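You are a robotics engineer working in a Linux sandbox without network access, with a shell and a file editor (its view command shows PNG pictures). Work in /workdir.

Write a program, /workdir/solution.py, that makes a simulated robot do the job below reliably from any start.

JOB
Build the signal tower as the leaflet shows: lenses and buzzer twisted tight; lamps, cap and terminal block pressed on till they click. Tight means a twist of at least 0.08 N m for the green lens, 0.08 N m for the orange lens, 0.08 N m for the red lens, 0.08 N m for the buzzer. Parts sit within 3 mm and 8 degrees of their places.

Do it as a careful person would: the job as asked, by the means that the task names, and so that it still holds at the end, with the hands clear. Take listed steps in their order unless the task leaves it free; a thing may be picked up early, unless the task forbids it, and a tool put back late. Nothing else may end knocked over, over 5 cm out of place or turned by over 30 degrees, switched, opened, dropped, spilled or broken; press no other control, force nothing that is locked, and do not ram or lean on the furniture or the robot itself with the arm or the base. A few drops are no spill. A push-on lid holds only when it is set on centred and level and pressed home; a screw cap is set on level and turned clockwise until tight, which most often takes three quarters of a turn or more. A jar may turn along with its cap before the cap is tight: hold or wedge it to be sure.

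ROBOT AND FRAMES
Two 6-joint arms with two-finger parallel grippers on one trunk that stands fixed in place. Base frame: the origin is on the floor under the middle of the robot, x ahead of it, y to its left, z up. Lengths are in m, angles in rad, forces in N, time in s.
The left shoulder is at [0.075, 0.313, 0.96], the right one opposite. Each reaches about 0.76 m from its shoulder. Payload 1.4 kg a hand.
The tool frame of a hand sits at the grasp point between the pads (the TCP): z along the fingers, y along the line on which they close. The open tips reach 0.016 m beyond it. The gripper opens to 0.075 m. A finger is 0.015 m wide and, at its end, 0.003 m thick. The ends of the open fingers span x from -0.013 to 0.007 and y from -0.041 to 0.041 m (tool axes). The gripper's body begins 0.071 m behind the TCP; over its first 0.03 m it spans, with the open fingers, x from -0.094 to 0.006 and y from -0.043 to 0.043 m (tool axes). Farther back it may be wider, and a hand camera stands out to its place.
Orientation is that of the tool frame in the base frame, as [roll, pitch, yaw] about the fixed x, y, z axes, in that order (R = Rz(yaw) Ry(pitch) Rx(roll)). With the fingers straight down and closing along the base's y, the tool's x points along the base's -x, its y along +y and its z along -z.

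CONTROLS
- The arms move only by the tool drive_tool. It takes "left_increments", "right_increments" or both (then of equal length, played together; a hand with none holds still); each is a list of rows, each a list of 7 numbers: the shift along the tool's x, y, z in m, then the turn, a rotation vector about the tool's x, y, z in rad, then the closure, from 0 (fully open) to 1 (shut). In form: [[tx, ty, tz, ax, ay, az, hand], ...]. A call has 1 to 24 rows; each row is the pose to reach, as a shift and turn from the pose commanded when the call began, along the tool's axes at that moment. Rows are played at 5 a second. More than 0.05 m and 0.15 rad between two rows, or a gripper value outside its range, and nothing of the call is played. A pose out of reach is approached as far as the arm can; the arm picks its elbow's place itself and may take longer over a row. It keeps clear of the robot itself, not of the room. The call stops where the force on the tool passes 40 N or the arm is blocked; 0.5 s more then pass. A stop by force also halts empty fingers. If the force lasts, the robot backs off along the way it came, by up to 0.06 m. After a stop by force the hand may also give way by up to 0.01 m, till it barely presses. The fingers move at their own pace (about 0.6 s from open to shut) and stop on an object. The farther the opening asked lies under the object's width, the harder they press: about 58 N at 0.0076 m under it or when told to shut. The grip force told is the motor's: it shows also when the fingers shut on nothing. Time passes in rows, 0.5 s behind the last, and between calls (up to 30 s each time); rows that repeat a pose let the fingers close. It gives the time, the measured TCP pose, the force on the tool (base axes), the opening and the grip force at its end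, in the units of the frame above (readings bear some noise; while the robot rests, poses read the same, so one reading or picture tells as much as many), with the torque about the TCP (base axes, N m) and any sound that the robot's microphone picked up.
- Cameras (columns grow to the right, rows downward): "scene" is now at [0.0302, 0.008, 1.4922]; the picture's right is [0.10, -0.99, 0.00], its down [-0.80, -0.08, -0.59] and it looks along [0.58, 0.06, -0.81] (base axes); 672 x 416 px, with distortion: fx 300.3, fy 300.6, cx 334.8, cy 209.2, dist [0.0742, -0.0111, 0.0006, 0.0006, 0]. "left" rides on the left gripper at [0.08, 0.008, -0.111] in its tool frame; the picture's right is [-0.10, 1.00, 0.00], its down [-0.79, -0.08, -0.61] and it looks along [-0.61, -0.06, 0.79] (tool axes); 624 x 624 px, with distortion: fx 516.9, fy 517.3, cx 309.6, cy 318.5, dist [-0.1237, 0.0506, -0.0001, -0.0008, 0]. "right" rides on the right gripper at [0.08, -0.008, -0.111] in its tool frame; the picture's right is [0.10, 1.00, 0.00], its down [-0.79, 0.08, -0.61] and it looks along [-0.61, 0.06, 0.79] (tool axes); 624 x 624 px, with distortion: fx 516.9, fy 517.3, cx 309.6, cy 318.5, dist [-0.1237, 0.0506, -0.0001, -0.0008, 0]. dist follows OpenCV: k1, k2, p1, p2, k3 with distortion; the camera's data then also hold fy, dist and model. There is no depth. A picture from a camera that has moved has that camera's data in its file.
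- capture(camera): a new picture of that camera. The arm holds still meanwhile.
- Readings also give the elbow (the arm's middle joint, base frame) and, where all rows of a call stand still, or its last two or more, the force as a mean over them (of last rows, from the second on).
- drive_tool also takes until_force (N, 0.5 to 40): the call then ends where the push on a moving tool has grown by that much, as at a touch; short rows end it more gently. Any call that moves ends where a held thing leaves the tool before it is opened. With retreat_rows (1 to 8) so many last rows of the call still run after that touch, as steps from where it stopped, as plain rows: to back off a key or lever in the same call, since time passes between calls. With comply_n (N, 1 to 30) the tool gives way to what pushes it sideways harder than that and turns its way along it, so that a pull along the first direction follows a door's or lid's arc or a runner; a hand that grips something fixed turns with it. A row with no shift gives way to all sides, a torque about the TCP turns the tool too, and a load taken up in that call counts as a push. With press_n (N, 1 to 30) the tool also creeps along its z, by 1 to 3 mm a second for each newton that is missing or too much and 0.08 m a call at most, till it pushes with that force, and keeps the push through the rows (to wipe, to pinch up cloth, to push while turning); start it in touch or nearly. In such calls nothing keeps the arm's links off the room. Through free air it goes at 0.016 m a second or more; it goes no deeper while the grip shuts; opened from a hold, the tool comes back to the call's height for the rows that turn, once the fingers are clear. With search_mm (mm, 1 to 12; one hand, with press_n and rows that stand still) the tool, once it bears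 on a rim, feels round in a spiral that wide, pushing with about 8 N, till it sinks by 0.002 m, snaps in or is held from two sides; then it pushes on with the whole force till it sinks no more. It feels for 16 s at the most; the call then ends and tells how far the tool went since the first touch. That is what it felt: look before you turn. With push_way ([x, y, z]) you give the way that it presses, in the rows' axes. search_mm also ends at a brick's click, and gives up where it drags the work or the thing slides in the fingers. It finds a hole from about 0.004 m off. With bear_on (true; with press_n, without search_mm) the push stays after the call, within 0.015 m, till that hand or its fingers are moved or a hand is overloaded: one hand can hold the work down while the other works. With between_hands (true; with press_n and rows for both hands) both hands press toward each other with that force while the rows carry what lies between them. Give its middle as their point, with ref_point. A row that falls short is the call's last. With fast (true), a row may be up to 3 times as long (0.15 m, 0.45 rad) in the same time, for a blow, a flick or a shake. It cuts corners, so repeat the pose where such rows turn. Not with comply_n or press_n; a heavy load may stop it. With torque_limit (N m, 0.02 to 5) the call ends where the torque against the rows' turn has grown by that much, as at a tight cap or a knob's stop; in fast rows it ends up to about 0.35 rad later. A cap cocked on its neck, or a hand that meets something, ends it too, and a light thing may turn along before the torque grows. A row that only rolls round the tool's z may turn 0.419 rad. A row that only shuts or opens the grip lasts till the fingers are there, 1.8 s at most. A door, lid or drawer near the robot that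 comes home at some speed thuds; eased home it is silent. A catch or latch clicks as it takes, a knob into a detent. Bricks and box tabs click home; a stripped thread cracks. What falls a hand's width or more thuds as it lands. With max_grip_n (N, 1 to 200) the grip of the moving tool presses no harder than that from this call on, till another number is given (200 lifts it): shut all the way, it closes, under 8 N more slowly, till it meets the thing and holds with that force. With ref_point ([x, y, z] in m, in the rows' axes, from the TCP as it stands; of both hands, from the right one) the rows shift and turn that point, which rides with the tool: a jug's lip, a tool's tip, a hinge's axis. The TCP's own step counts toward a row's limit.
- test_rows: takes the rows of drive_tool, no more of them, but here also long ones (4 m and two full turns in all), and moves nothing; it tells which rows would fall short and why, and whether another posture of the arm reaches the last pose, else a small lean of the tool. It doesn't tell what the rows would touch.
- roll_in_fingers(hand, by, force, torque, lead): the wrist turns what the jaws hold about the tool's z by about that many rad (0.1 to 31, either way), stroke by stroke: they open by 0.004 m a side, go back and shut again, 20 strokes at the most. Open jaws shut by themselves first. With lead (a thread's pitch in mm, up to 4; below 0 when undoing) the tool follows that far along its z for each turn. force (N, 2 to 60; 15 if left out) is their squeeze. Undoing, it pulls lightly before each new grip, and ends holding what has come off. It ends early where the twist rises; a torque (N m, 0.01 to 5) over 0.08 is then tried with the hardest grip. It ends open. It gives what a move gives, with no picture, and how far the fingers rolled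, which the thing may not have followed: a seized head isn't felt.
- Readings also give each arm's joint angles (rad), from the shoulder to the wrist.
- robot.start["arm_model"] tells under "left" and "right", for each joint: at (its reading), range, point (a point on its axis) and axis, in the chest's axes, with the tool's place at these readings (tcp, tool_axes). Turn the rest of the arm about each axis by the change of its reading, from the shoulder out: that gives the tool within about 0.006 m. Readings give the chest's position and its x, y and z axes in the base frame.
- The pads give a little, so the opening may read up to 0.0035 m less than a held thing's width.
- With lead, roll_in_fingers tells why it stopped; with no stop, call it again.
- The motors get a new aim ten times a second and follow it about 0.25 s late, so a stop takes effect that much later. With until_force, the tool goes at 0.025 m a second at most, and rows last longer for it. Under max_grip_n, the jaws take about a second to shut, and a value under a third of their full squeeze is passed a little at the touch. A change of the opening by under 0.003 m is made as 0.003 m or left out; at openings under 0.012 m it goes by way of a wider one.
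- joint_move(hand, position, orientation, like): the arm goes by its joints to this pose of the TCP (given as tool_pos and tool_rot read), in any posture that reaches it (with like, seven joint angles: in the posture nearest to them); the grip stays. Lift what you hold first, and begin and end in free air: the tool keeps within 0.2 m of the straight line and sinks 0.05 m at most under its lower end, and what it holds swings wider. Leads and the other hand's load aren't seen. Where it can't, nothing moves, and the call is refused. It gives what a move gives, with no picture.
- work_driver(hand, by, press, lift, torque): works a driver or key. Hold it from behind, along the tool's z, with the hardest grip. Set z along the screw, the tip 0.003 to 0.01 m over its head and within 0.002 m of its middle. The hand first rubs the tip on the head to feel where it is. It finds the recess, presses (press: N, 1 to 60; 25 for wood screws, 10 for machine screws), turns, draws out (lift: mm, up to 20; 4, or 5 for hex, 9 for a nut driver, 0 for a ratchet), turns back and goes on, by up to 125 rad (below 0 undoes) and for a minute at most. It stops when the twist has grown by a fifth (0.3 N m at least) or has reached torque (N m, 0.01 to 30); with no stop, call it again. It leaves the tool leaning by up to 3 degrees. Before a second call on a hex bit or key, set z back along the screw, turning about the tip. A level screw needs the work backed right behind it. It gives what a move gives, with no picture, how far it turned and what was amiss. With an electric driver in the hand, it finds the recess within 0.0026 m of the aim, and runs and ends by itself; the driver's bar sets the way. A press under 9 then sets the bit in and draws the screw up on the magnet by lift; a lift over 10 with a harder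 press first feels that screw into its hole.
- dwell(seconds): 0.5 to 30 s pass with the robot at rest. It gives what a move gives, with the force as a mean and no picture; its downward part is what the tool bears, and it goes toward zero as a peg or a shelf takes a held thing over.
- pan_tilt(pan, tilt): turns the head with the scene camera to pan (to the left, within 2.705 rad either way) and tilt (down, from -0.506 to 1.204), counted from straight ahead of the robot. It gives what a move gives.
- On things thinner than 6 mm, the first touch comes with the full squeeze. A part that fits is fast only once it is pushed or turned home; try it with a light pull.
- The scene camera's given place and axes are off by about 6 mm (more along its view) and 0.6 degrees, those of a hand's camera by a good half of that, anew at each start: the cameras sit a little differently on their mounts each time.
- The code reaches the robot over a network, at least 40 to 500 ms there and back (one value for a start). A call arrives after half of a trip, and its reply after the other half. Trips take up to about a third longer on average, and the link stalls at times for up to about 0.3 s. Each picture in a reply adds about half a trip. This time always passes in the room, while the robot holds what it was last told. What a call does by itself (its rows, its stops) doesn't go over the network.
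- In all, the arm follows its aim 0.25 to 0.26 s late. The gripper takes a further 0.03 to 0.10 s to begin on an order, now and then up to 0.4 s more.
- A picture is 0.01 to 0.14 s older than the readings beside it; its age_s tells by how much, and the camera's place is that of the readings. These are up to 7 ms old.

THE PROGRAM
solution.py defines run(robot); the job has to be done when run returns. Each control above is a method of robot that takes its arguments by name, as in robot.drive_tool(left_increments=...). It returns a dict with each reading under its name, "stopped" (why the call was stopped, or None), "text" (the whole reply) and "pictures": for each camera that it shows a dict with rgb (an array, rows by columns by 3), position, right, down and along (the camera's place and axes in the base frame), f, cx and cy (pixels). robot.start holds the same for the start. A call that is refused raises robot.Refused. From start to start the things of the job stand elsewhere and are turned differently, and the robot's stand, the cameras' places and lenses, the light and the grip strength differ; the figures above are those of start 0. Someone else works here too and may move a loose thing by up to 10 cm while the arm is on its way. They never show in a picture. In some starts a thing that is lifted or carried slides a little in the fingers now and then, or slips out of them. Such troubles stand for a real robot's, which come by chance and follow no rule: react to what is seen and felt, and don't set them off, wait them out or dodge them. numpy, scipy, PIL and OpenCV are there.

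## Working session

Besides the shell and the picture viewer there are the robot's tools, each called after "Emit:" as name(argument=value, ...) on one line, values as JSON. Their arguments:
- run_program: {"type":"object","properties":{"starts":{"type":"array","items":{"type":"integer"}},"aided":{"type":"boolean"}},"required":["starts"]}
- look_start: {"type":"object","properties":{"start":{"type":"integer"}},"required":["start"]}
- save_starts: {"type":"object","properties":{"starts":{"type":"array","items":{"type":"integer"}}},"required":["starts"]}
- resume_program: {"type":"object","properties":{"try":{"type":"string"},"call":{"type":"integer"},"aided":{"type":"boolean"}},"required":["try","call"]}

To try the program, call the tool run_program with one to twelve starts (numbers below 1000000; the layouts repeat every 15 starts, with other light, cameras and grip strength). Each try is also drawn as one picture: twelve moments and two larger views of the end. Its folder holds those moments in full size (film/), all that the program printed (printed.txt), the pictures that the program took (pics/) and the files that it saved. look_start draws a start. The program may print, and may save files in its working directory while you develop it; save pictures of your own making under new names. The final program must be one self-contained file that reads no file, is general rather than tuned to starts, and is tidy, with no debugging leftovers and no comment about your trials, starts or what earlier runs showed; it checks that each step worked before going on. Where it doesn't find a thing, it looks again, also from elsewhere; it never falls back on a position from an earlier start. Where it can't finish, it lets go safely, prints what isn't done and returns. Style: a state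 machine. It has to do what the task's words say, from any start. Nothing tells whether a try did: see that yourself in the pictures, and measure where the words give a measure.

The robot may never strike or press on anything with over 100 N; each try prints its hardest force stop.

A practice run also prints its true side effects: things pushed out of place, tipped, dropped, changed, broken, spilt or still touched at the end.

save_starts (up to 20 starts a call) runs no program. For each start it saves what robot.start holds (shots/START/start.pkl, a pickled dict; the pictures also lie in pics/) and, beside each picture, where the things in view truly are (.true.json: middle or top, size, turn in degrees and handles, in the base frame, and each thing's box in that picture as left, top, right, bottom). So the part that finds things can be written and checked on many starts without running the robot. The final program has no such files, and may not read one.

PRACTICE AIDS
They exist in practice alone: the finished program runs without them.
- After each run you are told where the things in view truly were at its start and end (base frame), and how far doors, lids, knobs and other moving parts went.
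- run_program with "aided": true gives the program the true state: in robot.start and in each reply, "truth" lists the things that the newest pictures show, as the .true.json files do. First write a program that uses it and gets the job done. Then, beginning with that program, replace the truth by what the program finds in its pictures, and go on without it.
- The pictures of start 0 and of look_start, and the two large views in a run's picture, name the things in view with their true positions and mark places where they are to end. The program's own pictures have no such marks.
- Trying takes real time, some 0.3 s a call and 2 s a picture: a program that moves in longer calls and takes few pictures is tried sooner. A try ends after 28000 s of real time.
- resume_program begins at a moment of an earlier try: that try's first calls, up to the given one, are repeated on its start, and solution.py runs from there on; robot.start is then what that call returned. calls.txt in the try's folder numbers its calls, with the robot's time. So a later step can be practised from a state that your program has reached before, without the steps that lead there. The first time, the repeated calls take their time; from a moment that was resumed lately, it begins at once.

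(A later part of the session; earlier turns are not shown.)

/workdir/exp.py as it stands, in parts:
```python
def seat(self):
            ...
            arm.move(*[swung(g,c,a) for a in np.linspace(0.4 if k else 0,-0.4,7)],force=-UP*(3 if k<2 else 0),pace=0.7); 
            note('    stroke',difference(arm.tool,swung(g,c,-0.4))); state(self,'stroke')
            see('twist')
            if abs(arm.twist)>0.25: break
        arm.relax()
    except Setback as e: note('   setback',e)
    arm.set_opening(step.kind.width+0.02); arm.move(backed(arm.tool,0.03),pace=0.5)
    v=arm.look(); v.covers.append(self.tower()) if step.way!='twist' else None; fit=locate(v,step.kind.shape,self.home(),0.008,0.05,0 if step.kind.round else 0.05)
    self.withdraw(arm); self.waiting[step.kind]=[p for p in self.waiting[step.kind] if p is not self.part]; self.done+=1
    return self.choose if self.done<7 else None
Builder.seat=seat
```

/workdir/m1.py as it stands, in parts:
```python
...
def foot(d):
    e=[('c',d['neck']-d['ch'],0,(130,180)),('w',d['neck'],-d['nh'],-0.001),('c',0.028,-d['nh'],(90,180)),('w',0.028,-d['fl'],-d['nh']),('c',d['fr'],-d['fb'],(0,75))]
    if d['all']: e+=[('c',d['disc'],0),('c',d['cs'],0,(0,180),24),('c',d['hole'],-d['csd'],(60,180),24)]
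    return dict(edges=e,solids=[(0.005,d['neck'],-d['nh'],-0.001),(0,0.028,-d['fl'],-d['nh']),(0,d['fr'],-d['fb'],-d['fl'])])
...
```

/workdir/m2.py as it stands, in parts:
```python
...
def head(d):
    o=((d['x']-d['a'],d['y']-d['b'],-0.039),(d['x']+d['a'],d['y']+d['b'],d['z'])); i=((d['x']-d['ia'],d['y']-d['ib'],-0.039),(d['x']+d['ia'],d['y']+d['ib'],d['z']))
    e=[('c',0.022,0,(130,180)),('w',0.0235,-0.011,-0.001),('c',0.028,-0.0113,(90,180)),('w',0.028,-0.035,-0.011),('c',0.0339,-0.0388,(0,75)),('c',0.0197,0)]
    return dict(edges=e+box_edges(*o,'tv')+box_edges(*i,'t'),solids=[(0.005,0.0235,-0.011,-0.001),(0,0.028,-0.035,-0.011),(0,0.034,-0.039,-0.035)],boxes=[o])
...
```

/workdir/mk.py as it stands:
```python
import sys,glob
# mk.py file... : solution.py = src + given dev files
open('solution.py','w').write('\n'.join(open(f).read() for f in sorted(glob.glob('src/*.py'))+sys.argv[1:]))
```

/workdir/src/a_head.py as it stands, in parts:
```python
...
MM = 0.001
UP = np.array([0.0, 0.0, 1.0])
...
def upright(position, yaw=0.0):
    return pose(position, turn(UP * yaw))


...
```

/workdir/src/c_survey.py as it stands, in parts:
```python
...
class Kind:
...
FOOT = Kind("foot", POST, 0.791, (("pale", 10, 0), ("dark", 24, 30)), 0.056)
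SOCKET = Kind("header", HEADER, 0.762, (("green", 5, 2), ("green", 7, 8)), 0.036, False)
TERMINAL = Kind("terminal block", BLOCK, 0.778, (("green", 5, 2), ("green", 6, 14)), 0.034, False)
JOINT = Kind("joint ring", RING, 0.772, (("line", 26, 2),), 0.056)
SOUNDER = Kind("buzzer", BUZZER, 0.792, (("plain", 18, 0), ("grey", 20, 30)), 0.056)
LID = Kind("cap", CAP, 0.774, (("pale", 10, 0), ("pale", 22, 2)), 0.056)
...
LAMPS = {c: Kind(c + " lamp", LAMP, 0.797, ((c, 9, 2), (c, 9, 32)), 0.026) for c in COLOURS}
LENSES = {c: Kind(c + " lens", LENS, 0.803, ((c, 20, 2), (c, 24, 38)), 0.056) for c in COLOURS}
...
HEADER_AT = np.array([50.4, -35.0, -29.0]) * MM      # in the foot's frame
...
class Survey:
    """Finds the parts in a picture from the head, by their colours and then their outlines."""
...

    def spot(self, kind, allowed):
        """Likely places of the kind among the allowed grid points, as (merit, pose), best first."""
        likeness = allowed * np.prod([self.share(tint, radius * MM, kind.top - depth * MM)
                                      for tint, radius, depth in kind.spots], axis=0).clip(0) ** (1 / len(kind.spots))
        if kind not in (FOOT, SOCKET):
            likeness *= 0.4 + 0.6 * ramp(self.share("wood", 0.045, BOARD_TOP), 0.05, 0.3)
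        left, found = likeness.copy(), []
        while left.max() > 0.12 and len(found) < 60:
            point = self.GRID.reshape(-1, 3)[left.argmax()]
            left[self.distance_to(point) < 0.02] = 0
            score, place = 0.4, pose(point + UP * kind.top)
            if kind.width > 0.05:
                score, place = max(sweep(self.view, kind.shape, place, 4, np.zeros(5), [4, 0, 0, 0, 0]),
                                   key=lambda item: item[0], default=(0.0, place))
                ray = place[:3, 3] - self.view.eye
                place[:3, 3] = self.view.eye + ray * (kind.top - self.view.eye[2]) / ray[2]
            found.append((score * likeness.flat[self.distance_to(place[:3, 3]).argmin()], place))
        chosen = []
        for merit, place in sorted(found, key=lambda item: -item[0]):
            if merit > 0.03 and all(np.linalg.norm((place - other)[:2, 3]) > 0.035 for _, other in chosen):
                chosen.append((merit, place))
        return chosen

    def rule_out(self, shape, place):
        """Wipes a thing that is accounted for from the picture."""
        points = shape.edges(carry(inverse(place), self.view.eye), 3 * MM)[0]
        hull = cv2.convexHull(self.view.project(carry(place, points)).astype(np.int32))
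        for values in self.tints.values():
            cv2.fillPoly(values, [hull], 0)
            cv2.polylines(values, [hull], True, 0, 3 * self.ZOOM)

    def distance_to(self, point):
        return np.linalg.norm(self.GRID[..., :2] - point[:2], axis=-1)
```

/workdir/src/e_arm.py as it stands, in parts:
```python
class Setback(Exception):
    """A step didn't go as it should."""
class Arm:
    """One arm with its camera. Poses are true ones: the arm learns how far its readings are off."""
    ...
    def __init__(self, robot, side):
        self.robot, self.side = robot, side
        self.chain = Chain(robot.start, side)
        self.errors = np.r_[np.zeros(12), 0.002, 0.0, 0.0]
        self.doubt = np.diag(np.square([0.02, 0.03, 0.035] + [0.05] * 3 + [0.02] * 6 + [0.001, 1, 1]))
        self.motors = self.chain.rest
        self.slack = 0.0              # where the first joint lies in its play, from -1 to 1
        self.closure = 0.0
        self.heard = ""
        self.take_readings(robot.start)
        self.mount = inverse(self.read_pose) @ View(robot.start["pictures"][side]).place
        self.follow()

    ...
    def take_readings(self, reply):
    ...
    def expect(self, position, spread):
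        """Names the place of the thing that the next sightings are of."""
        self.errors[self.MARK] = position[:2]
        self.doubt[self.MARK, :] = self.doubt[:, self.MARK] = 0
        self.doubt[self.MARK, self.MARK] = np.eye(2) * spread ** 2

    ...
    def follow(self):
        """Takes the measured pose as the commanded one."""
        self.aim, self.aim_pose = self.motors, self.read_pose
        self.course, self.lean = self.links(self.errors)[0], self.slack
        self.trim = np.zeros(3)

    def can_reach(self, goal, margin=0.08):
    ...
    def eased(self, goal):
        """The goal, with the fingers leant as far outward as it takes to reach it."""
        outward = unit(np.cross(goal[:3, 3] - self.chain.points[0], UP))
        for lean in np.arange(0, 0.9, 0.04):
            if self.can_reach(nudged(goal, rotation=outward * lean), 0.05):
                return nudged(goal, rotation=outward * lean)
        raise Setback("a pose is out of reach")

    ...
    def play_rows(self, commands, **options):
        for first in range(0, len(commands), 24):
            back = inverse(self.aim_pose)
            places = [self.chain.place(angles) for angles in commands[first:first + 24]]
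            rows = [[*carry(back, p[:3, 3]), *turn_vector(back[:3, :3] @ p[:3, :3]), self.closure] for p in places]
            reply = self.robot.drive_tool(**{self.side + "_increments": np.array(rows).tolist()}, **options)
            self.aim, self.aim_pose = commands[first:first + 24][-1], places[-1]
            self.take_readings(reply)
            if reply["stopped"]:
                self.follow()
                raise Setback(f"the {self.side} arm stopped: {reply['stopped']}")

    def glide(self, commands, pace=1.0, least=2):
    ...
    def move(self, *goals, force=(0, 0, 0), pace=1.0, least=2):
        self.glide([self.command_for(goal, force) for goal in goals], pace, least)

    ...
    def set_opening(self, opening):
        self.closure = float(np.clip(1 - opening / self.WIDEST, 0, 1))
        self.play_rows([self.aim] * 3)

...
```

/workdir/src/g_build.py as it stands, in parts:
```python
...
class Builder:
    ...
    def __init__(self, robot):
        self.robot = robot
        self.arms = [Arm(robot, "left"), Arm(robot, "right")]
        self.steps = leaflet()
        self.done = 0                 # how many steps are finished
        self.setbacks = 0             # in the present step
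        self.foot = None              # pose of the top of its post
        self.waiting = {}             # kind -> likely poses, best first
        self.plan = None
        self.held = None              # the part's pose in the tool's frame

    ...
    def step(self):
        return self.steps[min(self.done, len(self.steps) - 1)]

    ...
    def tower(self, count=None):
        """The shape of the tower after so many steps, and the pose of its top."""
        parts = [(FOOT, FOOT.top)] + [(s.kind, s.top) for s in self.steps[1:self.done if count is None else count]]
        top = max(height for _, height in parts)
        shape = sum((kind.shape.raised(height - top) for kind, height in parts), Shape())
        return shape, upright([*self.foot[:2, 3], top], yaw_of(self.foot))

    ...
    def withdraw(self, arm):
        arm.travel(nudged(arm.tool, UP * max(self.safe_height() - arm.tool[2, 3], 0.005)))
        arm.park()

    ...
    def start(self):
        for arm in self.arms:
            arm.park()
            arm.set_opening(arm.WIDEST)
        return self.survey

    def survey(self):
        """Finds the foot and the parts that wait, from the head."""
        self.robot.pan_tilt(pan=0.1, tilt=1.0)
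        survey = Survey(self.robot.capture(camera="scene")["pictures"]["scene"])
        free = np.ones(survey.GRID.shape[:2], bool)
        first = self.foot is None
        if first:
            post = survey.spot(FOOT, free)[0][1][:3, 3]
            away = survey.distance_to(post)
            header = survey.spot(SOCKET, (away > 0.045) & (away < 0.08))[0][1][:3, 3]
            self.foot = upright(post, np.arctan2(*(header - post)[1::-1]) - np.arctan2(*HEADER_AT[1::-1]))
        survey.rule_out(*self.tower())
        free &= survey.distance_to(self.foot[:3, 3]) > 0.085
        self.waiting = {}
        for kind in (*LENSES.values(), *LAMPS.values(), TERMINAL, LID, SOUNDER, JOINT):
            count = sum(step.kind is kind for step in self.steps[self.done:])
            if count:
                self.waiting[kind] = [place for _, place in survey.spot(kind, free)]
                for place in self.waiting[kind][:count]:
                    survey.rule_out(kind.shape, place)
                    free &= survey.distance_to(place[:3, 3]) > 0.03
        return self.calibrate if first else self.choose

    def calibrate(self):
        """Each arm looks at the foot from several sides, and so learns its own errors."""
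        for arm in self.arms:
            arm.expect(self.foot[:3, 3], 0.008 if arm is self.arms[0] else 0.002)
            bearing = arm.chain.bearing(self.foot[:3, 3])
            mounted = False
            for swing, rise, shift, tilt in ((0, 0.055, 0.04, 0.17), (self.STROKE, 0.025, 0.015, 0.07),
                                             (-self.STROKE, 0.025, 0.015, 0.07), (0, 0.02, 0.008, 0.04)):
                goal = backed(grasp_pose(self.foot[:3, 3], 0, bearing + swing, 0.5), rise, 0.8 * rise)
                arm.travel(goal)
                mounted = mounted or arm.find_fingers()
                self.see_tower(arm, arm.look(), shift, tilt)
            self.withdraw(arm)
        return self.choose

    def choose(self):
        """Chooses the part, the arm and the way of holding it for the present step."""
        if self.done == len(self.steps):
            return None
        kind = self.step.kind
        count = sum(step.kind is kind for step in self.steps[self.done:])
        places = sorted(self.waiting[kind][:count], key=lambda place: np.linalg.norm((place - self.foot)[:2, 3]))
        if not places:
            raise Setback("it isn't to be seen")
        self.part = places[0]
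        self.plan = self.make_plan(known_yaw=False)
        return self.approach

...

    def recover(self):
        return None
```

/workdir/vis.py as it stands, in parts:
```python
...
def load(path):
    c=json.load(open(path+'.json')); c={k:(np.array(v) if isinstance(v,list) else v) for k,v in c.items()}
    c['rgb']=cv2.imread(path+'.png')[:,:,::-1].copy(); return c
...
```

```bash
cd /workdir && python3 - <<'EOF'
import json,glob
for k in range(15):
    t=json.load(open(glob.glob(f'/workdir/shots/{k}/pics/*scene.true.json')[0]))
    t=t if isinstance(t,list) else t.get('things',t)
    print(k,[(x['name'][6:10],x.get('centre')[:2],x['yaw']) for x in t if 'foot' in x['name'] or 'board' in x['name']])
EOF
cat t11.py t12.py t13.py
```

```text
0 [('foot', [0.528, 0.088], 159.0), ('fitt', [0.539, -0.173], -76.0), ('part', [0.563, 0.409], -84.0)]
1 [('foot', [0.527, 0.091], -75.0), ('part', [0.462, 0.374], -91.0), ('fitt', [0.473, -0.252], -63.0)]
2 [('foot', [0.506, 0.043], -104.0), ('fitt', [0.483, -0.254], -74.0), ('part', [0.461, 0.295], -91.0)]
3 [('foot', [0.555, 0.013], -5.0), ('fitt', [0.471, -0.292], -66.0), ('part', [0.549, 0.285], -85.0)]
4 [('foot', [0.422, 0.141], 67.0), ('fitt', [0.458, -0.205], -107.0), ('part', [0.466, 0.421], -97.0)]
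5 [('foot', [0.502, 0.197], 89.0), ('part', [0.499, 0.458], -89.0), ('fitt', [0.42, -0.048], -99.0)]
6 [('foot', [0.521, 0.022], 3.0), ('part', [0.512, 0.311], -102.0), ('fitt', [0.515, -0.325], -76.0)]
7 [('foot', [0.522, 0.024], -128.0), ('fitt', [0.525, -0.265], -94.0), ('part', [0.53, 0.343], -71.0)]
8 [('foot', [0.471, 0.026], -178.0), ('fitt', [0.398, -0.254], -87.0), ('part', [0.429, 0.381], -72.0)]
9 [('foot', [0.517, -0.036], -157.0), ('part', [0.469, 0.233], -82.0), ('fitt', [0.422, -0.321], -104.0)]
10 [('foot', [0.438, 0.162], -89.0), ('fitt', [0.401, -0.076], -89.0), ('part', [0.419, 0.494], -77.0)]
11 [('foot', [0.57, 0.077], -40.0), ('fitt', [0.463, -0.22], -85.0), ('part', [0.543, 0.39], -86.0)]
12 [('foot', [0.477, 0.096], -41.0), ('fitt', [0.532, -0.224], -109.0), ('part', [0.54, 0.423], -95.0)]
13 [('foot', [0.57, 0.03], 36.0), ('fitt', [0.502, -0.257], -113.0), ('part', [0.517, 0.3], -79.0)]
14 [('foot', [0.488, 0.16], 161.0), ('part', [0.454, 0.431], -84.0), ('fitt', [0.415, -0.108], -89.0)]
from dv import *
def scenes():
    for d in sorted(glob.glob('runs/008_*'))+sorted(glob.glob('runs/006_*')):
        D=pickle.load(open(d+'/log.pkl','rb')); e=[e for e in D['log'] if e['cam']=='scene'][0]
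        yield d,e['pic'],e['truth']
if __name__=='__main__':
    ims=[]
    for d,pic,T in scenes():
        v=View(pic); X,Y=np.meshgrid(np.arange(0.76,0.24,-0.002),np.arange(0.7,-0.54,-0.002),indexing='ij')
        o=v.sample(v.project(np.dstack([X,Y,X*0+0.775])),v.rgb.astype('f4'))
        mid=o[40:220,80:-60].reshape(-1,3); sat=np.ptp(mid,axis=1)/mid.max(1); white=np.median(mid[sat<np.percentile(sat,45)],0)
        print(d[-7:],white,np.median(mid[sat>np.percentile(sat,75)],0)/white)
        ims.append(np.clip(o/white*170,0,255).astype('u1')[:,:,::-1])
    cv2.imwrite('tmp/a.png',np.vstack([np.hstack([ims[i] for i in r]) for r in((0,1,3),(5,6,7),(8,9,10))]))
from dv import *
from t11 import scenes
K={'tower foot':FOOT,'terminal block':TERMINAL,'joint ring':JOINT,'buzzer':SOUNDER,'tower cap':LID,**{k.name:k for k in[*LAMPS.values(),*LENSES.values()]}}
order=['tower foot']+[c+' lens' for c in COLOURS]+[c+' lamp' for c in COLOURS]+['terminal block','tower cap','buzzer','joint ring']
R={n:[] for n in order+['hdr']}
for d,pic,T in scenes():
    t0=time.time(); S=Survey(pic); allowed=np.ones(S.GRID.shape[:2],bool)
    for n in order:
        F=S.spot(K[n],allowed); tr=[t for t in T if t['name']==n]; good=[];bad=[0]
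        for m,p in F:
            e=min((p[:2,3]-t['centre'][:2] for t in tr),key=np.linalg.norm)
            if np.linalg.norm(e)<0.03: good.append((m,e,p))
            else: bad.append(m)
        g=good[:len(tr)]
        if not g: R[n].append('MISS'); continue
        if n=='tower foot':
            e0=g[0][1]; dd=S.distance_to(g[0][2][:3,3]); H=S.spot(SOCKET,(dd>0.045)&(dd<0.08))[0]; rel=H[1][:3,3]-g[0][2][:3,3]
            R['hdr'].append('%.2f %3d'%(H[0],np.degrees(wrap(np.arctan2(rel[1],rel[0])-np.arctan2(HEADER_AT[1],HEADER_AT[0])-np.radians(tr[0]['yaw'])))))
        x='%2d/%2d %2d'%(g[-1][0]*100,max(bad)*100,max(np.linalg.norm(a[1]-e0*(n!='tower foot')) for a in g)*1e3)
        R[n].append(x)
        for a in g: S.rule_out(K[n].shape,a[2]); allowed&=S.distance_to(a[2][:3,3])>(0.085 if n=='tower foot' else 0.03)
print(time.time()-t0)
for n in R: print(n[-11:].ljust(11),' | '.join(R[n]))
from dv import *
class R: pass
for st in range(15):
    r=R(); r.start=pickle.load(open(f'shots/{st}/start.pkl','rb')); A={h:Arm(r,h) for h in('left','right')}
    if st==0:
        a=A['left']
        for z in(0.78,0.83,0.88,0.93,0.96):
            print(z,[max(x for x in np.arange(0.3,0.75,0.005) if a.can_reach(pose([0.06+x,0.3,z],tool_axes(0,p)))).round(3) for p in(0.2,0.3,0.4,0.5,0.6,0.7,0.8,0.9)],
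             [max([0]+[x for x in np.arange(0.3,0.75,0.005) if a.can_reach(pose([0.06+x,0.3,z],tool_axes(0.45,p)))]).round(3) for p in(0.4,0.6,0.8,0.9)])
```

```bash
cd /workdir && python3 - <<'EOF'
p='src/g_build.py'; s=open(p).read()
a=s.index('    def survey(self):'); b=s.index('    def calibrate(self):')
s=s[:a]+'''    def survey(self):
        """Finds the tower and the parts that wait, from the head."""
        self.robot.pan_tilt(pan=0.1, tilt=1.0)
        survey = Survey(self.robot.capture(camera="scene")["pictures"]["scene"])
        self.spot_tower(survey)
        survey.rule_out(*self.tower())
        free = survey.distance_to(self.foot[:3, 3]) > 0.085
        self.waiting = {}
        for kind in (*LENSES.values(), *LAMPS.values(), TERMINAL, LID, SOUNDER, JOINT):
            count = sum(step.kind is kind for step in self.steps[self.done:])
            if count:
                self.waiting[kind] = [place for _, place in survey.spot(kind, free)]
                for place in self.waiting[kind][:count]:
                    survey.rule_out(kind.shape, place)
                    free &= survey.distance_to(place[:3, 3]) > 0.03
        return self.calibrate if self.untaught else self.choose if self.held is None else self.bring

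    def spot_tower(self, survey):
        shape, top = self.tower()
        shown = next((s for s in reversed(self.steps[1:self.done]) if s.kind is not JOINT), None)
        height = top[2, 3]
        spots = ((*FOOT.spots[1][:2], (height - FOOT.top) / MM + 30), shown.kind.spots[0]) if shown else FOOT.spots
        near = survey.distance_to(self.foot[:3, 3]) < (0.15 if self.foot[0, 3] else 9)
        found = survey.spot(Kind("foot", shape, height, spots, FOOT.width), near, on_board=False)
        if not found:
            raise Setback("the foot isn't to be seen")
        self.foot[:2, 3] = found[0][1][:2, 3]
        if self.done == 0:
            away = survey.distance_to(self.foot[:3, 3])
            for _, header in survey.spot(SOCKET, (away > 0.045) & (away < 0.08), on_board=False)[:1]:
                bearing = np.arctan2(*(header - self.foot)[1::-1, 3]) - np.arctan2(*HEADER_AT[1::-1])
                self.foot = upright(self.foot[:3, 3], bearing)

'''+s[b:]
s=s.replace('''        for arm in self.arms:
            arm.expect(self.foot[:3, 3], 0.008 if arm is self.arms[0] else 0.002)
''','''        while self.untaught:
            arm = self.untaught[0]
            arm.expect(self.foot[:3, 3], 0.008 if arm is self.arms[0] else 0.002)
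''').replace('''            self.withdraw(arm)
        return self.choose
''','''            self.withdraw(self.untaught.pop(0))
        return self.choose
''').replace('''        self.foot = None              # pose of the top of its post
''','''        self.untaught = list(self.arms)
        self.foot = upright(UP * FOOT.top)      # pose of the top of its post
''').replace('''        return None
''' if False else '''    def recover(self):
        return None
''','''    def recover(self):
        self.setbacks += 1
        if self.setbacks > 3:
            return None
        for arm in self.arms:
            if not arm.parked:
                self.withdraw(arm)
        if self.held is not None and self.arm.opening < 0.01:
            self.held = None
            self.arm.set_opening(Arm.WIDEST)
        return self.survey
''')
open(p,'w').write(s)
p='src/c_survey.py'; s=open(p).read()
s=s.replace("def spot(self, kind, allowed):","def spot(self, kind, allowed, on_board=True):").replace("if kind not in (FOOT, SOCKET):","if on_board:")
open(p,'w').write(s)
p='src/e_arm.py'; s=open(p).read()
s=s.replace('''        self.heard = ""
''','''        self.heard = ""
        self.parked = False
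''').replace('''        self.take_readings(reply)
        self.follow()
        if not reply["stopped"]:
''','''        self.take_readings(reply)
        self.follow()
        self.parked = True
        if not reply["stopped"]:
''').replace('''        self.trim = np.zeros(3)
        self.move(*(self.eased(goal) for goal in goals))''','''        self.trim, self.parked = np.zeros(3), False
        self.move(*(self.eased(goal) for goal in goals))''')
open(p,'w').write(s)
p='exp.py'; s=open(p).read()
s=s.replace("self.done+=1","self.done+=1; self.held=None; self.setbacks=0")
open(p,'w').write(s)
EOF
python3 mk.py devrun.py exp.py
```

```text
(no output)
```

Emit:
run_program(starts=[0])

```text
start 0: the program ran to its end; ended at 577 s after 318 calls; force stops 0; side effects: none; picture: runs/012_start0/film.png
truly, at the start (base frame, m): tower foot middle [0.528, 0.088, 0.765], turned 159.0 degrees; joint ring middle [0.44, -0.107, 0.769], turned -76.0 degrees; joint ring middle [0.483, -0.278, 0.769], turned -76.0 degrees; joint ring middle [0.517, -0.088, 0.769], turned -76.0 degrees; joint ring middle [0.561, -0.258, 0.769], turned -76.0 degrees; green lamp middle [0.474, 0.488, 0.774], turned -84.0 degrees; green lens middle [0.657, 0.33, 0.781], turned -84.0 degrees; orange lamp middle [0.492, 0.313, 0.774], turned -84.0 degrees; orange lens middle [0.563, 0.409, 0.781], turned -84.0 degrees; red lamp middle [0.483, 0.4, 0.774], turned -84.0 degrees; red lens middle [0.638, 0.505, 0.781], turned -84.0 degrees; buzzer middle [0.6, -0.067, 0.776], turned -76.0 degrees; tower cap middle [0.643, -0.238, 0.767], turned -76.0 degrees; terminal block middle [0.461, -0.192, 0.765], turned -76.0 degrees; tower fittings board middle [0.539, -0.173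, 0.753], turned -76.0 degrees; tower parts board middle [0.563, 0.409, 0.75], turned -84.0 degrees
truly, at the end (base frame, m): tower foot middle [0.528, 0.088, 0.765], turned 159.0 degrees; joint ring middle [0.528, 0.088, 0.82], turned -55.0 degrees; joint ring middle [0.483, -0.278, 0.769], turned -76.0 degrees; joint ring middle [0.528, 0.088, 0.782], turned -62.0 degrees; joint ring middle [0.561, -0.259, 0.769], turned -76.0 degrees; green lens middle [0.528, 0.088, 0.807], turned 68.0 degrees; orange lamp middle [0.528, 0.088, 0.842], turned -109.0 degrees; orange lens middle [0.528, 0.088, 0.844], turned 59.0 degrees; red lamp middle [0.483, 0.4, 0.774], turned -84.0 degrees; red lens middle [0.638, 0.505, 0.781], turned -84.0 degrees; buzzer middle [0.6, -0.068, 0.776], turned -76.0 degrees; tower cap middle [0.643, -0.238, 0.767], turned -76.0 degrees; terminal block middle [0.492, 0.138, 0.768], turned -21.0 degrees; tower fittings board middle [0.539, -0.173, 0.753], turned -76.0 degrees; tower parts board middle [0.563, 0.409, 0.75], turned -84.0 degrees
joint ring: the right arm stopped: stopped in row 3 (right hand): the held thing left the tool; the commanded pose is now the measured one
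```

```bash
cd /workdir && grep -v "^  fit .*see_tower\|^  settle" runs/012_start0/dev.txt | cut -c1-150 | sed -n '18,175p'
```

```text
  fit 15 see_held [-0.1 -0.1 0.0|-0.3 -0.1 -0.2] sup 0.94 sc 0.56 n 156 0.2s
  fit 16 see_seat [0.1 -0.5 0.4|-0.1 0.2 0.1] sup 0.74 sc 0.49 n 135 0.1s
lined [0.3 -0.4 -2.7|0.4 0.1 0.4]
## seat 0 terminal block call 54
    hover [-0.3 0.4 10.7|-0.4 -0.1 -0.4] F [-1.4, -0.9, -0.7] Tz -0.01 w 0.0335 29.3
    down [-0.2 0.8 6.9|-0.3 -0.2 -0.3] F [1.2, 0.7, 1.2] Tz -0.06 w 0.0335 28.7
    down [-0.2 0.7 6.6|0.1 -0.0 -0.2] F [-2.5, -2.9, 1.3] Tz 0.01 w 0.0335 28.4
  fit 17 see_held [-0.1 -0.3 0.1|-0.1 0.1 -0.1] sup 0.81 sc 0.52 n 157 0.3s
  fit 18 see_seat [-0.2 0.2 -0.1|-0.0 -0.2 -0.5] sup 0.75 sc 0.53 n 105 0.1s
    down seen [-0.1 0.2 6.8|-0.1 0.1 0.2] F [-2.5, -2.9, 1.3] Tz 0.01 w 0.0335 28.4
    F4 [-0.4 -0.9 1.0|-0.5 0.3 0.1] F [2.1, 0.9, 3.7] Tz 0 w 0.0335 28.1
    F8 [-0.6 -1.9 -0.6|-0.7 0.3 -0.2] F [-1.3, -1.6, 6.9] Tz 0.02 w 0.0335 28.9
    F12 [-1.0 -2.7 -2.4|-1.0 0.5 -0.2] F [-2.5, -1.3, 12.0] Tz -0.01 w 0.0335 28.4
  !! 61 drive_tool ['heard: snap', 'stops so far: 1', 'stopped in row 5 (right hand): the arm was blocked; the commanded pose is now the measured one'
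   setback the right arm stopped: stopped in row 5 (right hand): the arm was blocked; the commanded pose is now the measured one
  !! 62 drive_tool ['stops so far: 1']
  !! 63 drive_tool ['stops so far: 1']
  fit 19 seat [1.2 -0.9 1.0|-0.6 0.3 0.7] sup 0.93 sc 0.71 n 137 0.3s
  !! 65 drive_tool ['stops so far: 1']
  !! 66 joint_move ['stops so far: 1']
## choose 1 joint ring call 66
  plan right 0.55 0.426 0.698
## approach 1 joint ring call 66
  !! 67 drive_tool ['stops so far: 1']
  !! 68 drive_tool ['stops so far: 1']
  fit 20 see_part [-3.2 4.3 0.2|-0.3 0.3 -0.0] sup 0.73 sc 0.56 n 313 0.3s
  plan right 0.55 0.426 0.698
## take 1 joint ring call 69
  !! 70 drive_tool ['stops so far: 1']
  !! 71 drive_tool ['stops so far: 1']
  fit 21 see_part [-0.3 -0.0 0.0|-0.3 0.2 0.0] sup 0.63 sc 0.48 n 405 0.2s
  !! 73 drive_tool ['stops so far: 1']
  !! 74 drive_tool ['stops so far: 1']
  !! 75 drive_tool ['stops so far: 1']
  !! 76 drive_tool ['stops so far: 1', 'stopped in row 3 (right hand): the held thing left the tool; the commanded pose is now the measured one']
## recover 1 joint ring call 76
  !! 77 drive_tool ['stops so far: 1']
  !! 78 joint_move ['stops so far: 1']
## survey 1 joint ring call 78
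  !! 79 pan_tilt ['stops so far: 1']
## bring 1 joint ring call 80
  !! 81 drive_tool ['stops so far: 1']
  !! 82 drive_tool ['stops so far: 1']
  !! 83 drive_tool ['stops so far: 1']
  fit 22 see_held [3.6 3.2 -3.4|0.4 -1.3 0.0] sup 0.61 sc 0.54 n 389 0.3s
  !! 85 drive_tool ['stops so far: 1']
## line_up 1 joint ring call 85
  !! 86 drive_tool ['stops so far: 1']
  !! 87 drive_tool ['stops so far: 1']
  !! 88 drive_tool ['stops so far: 1']
  !! 89 drive_tool ['stops so far: 1']
  !! 90 drive_tool ['stops so far: 1']
  fit 24 see_held [-0.1 -0.0 0.0|-0.1 -0.1 0.0] sup 0.71 sc 0.56 n 376 0.2s
lined [0.7 0.9 1.4|0.3 -0.2 0.2]
  !! 92 drive_tool ['stops so far: 1']
  fit 26 see_held [0.2 0.2 -0.1|0.2 -0.2 0.0] sup 0.67 sc 0.54 n 389 0.2s
lined [-0.3 -0.2 -3.4|-0.0 0.2 0.2]
## seat 1 joint ring call 93
    hover [0.3 0.2 14.4|0.0 -0.2 -0.2] F [-0.5, -1.3, -0.1] Tz 0.03 w 0.0544 15.2
  !! 94 drive_tool ['stops so far: 1']
    down [-0.5 0.6 8.8|0.0 -0.2 -0.2] F [0.4, 0.4, 0.0] Tz 0 w 0.0544 15.5
  !! 95 drive_tool ['stops so far: 1']
    down [0.2 1.1 5.5|0.2 -0.4 -0.2] F [-0.2, 0.2, 0.8] Tz 0 w 0.0544 16
  fit 28 see_held [-0.1 -0.1 0.1|-0.2 0.2 -0.0] sup 0.70 sc 0.45 n 375 0.3s
    down seen [0.1 0.9 5.6|-0.1 -0.1 -0.3] F [-0.2, 0.2, 0.8] Tz 0 w 0.0544 16
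  !! 97 drive_tool ['stops so far: 1']
  !! 98 drive_tool ['stops so far: 1']
  fit 30 seat [-0.4 -0.3 -0.5|-0.1 -0.2 0.0] sup 0.78 sc 0.54 n 142 0.3s
  !! 100 drive_tool ['stops so far: 1']
  !! 101 joint_move ['stops so far: 1']
## choose 2 green lamp call 101
  plan left 0.35 0.419 -0.421
## approach 2 green lamp call 101
  !! 102 drive_tool ['stops so far: 1']
  fit 31 see_part [-3.2 8.2 -0.5|-0.1 1.7 -0.0] sup 0.86 sc 0.63 n 248 0.3s
  plan left 0.35 0.419 -0.421
## take 2 green lamp call 103
  !! 104 drive_tool ['stops so far: 1']
  !! 105 drive_tool ['stops so far: 1']
  fit 32 see_part [-0.5 0.3 -0.5|0.3 1.8 -0.0] sup 0.83 sc 0.53 n 324 0.2s
  !! 107 drive_tool ['stops so far: 1']
  !! 108 drive_tool ['stops so far: 1']
  !! 109 drive_tool ['stops so far: 1']
  !! 110 drive_tool ['stops so far: 1']
  !! 111 drive_tool ['stops so far: 1']
  !! 112 drive_tool ['stops so far: 1']
  !! 113 drive_tool ['stops so far: 1']
## bring 2 green lamp call 113
  !! 114 drive_tool ['stops so far: 1']
  !! 115 drive_tool ['stops so far: 1']
  fit 33 see_held [-0.7 0.6 -0.1|1.6 1.3 0.0] sup 0.81 sc 0.57 n 262 0.3s
  !! 117 drive_tool ['stops so far: 1']
  !! 118 drive_tool ['stops so far: 1']
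  !! 119 drive_tool ['stops so far: 1']
## line_up 2 green lamp call 119
  !! 120 drive_tool ['stops so far: 1']
  !! 121 drive_tool ['stops so far: 1']
  fit 35 see_held [0.0 0.0 -0.0|-0.1 0.1 0.0] sup 0.77 sc 0.54 n 249 0.2s
lined [0.4 0.4 -3.4|-0.5 -0.2 -0.3]
## seat 2 green lamp call 122
    hover [-0.4 -0.4 12.4|0.5 0.2 0.3] F [2.3, -0.2, -0.2] Tz -0.06 w 0.0248 28
  !! 123 drive_tool ['stops so far: 1']
    down [-0.1 -1.1 8.6|0.3 -0.1 0.3] F [-0.1, 0.0, -0.1] Tz -0.02 w 0.0248 28
  !! 124 drive_tool ['stops so far: 1']
    down [0.6 -0.4 6.6|0.6 -0.5 0.2] F [2.0, -1.5, 1.9] Tz 0.03 w 0.0248 27.8
  fit 37 see_held [-0.0 0.0 0.0|-0.1 0.0 -0.0] sup 0.78 sc 0.55 n 263 0.2s
    down seen [0.2 -0.8 6.7|0.6 -0.4 0.2] F [2.0, -1.5, 1.9] Tz 0.03 w 0.0248 27.8
  !! 126 drive_tool ['stops so far: 1']
    F4 [-0.0 -0.9 5.7|0.6 -0.1 0.3] F [3.1, -1.1, 3.7] Tz -0.02 w 0.0248 28
  !! 127 drive_tool ['stops so far: 1']
    F8 [-0.7 -0.7 4.2|0.6 -0.0 0.1] F [-0.8, 0.1, 6.7] Tz 0.05 w 0.0248 27.7
  !! 128 drive_tool ['stops so far: 1']
    F12 [-0.9 -0.6 1.5|0.7 0.1 0.1] F [-1.6, 0.2, 10.6] Tz -0.05 w 0.0248 28.1
  !! 129 drive_tool ['heard: snap', 'stops so far: 1']
    F16 [-1.3 -0.4 -3.8|0.8 0.4 0.1] F [0.7, -0.2, 13.8] Tz 0 w 0.0248 27.7
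  fit 39 see_held [0.3 -0.1 0.1|0.2 0.6 0.0] sup 0.78 sc 0.54 n 261 0.2s
    pressed seen [1.4 -1.1 -2.9|1.0 1.0 0.1] F [0.7, -0.2, 13.8] Tz 0 w 0.0248 27.7
  !! 131 drive_tool ['stops so far: 1']
    unloaded [3.0 -1.5 0.6|0.3 -0.8 0.3] F [2.2, -1.0, 1.0] Tz 0.03 w 0.0248 27.6
  fit 41 see_held [0.1 -0.0 -0.0|0.0 0.2 0.0] sup 0.83 sc 0.55 n 260 0.3s
    unloaded seen [0.4 -0.6 0.4|0.4 -0.6 0.2] F [2.2, -1.0, 1.0] Tz 0.03 w 0.0248 27.6
  !! 133 drive_tool ['stops so far: 1']
  !! 134 drive_tool ['stops so far: 1']
  fit 43 seat [-0.2 -0.5 0.5|0.7 -0.6 -0.0] sup 0.84 sc 0.59 n 312 0.4s
  !! 136 drive_tool ['stops so far: 1']
  !! 137 joint_move ['stops so far: 1']
## choose 3 green lens call 137
  plan left 0.5 0.0454 -0.421
## approach 3 green lens call 137
  !! 138 drive_tool ['stops so far: 1']
  !! 139 drive_tool ['stops so far: 1']
  fit 44 see_part [-1.9 5.4 -2.1|0.5 0.9 -0.0] sup 0.93 sc 0.70 n 424 0.3s
  plan left 0.5 0.0454 -0.421
## take 3 green lens call 140
  !! 141 drive_tool ['stops so far: 1']
  !! 142 drive_tool ['stops so far: 1']
  fit 45 see_part [-1.4 -0.1 -0.2|0.5 0.8 -0.0] sup 0.89 sc 0.63 n 500 0.3s
  !! 144 drive_tool ['stops so far: 1']
  !! 145 drive_tool ['stops so far: 1']
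  !! 146 drive_tool ['stops so far: 1']
  !! 147 drive_tool ['stops so far: 1']
  !! 148 drive_tool ['stops so far: 1']
## bring 3 green lens call 148
  !! 149 drive_tool ['stops so far: 1']
  !! 150 drive_tool ['stops so far: 1']
  fit 46 see_held [1.7 -0.5 5.3|0.5 0.4 -0.0] sup 0.77 sc 0.55 n 534 0.3s
  !! 152 drive_tool ['stops so far: 1']
## line_up 3 green lens call 152
  !! 153 drive_tool ['stops so far: 1']
  !! 154 drive_tool ['stops so far: 1']
  fit 48 see_held [0.0 -0.0 -0.0|0.1 0.1 0.0] sup 0.84 sc 0.61 n 534 0.2s
lined [0.7 -0.6 -3.2|-0.2 -0.2 -0.0]
  !! 156 drive_tool ['stops so far: 1']
  !! 157 drive_tool ['stops so far: 1']
  fit 50 see_held [-0.0 0.0 0.0|-0.0 -0.0 0.0] sup 0.82 sc 0.59 n 546 0.3s
lined [-0.5 -0.1 -3.0|-0.2 -0.2 -0.0]
## seat 3 green lens call 158
    hover [0.5 0.1 9.0|0.2 0.2 0.0] F [-2.5, 0.5, 1.0] Tz 0.01 w 0.0554 15.4
```

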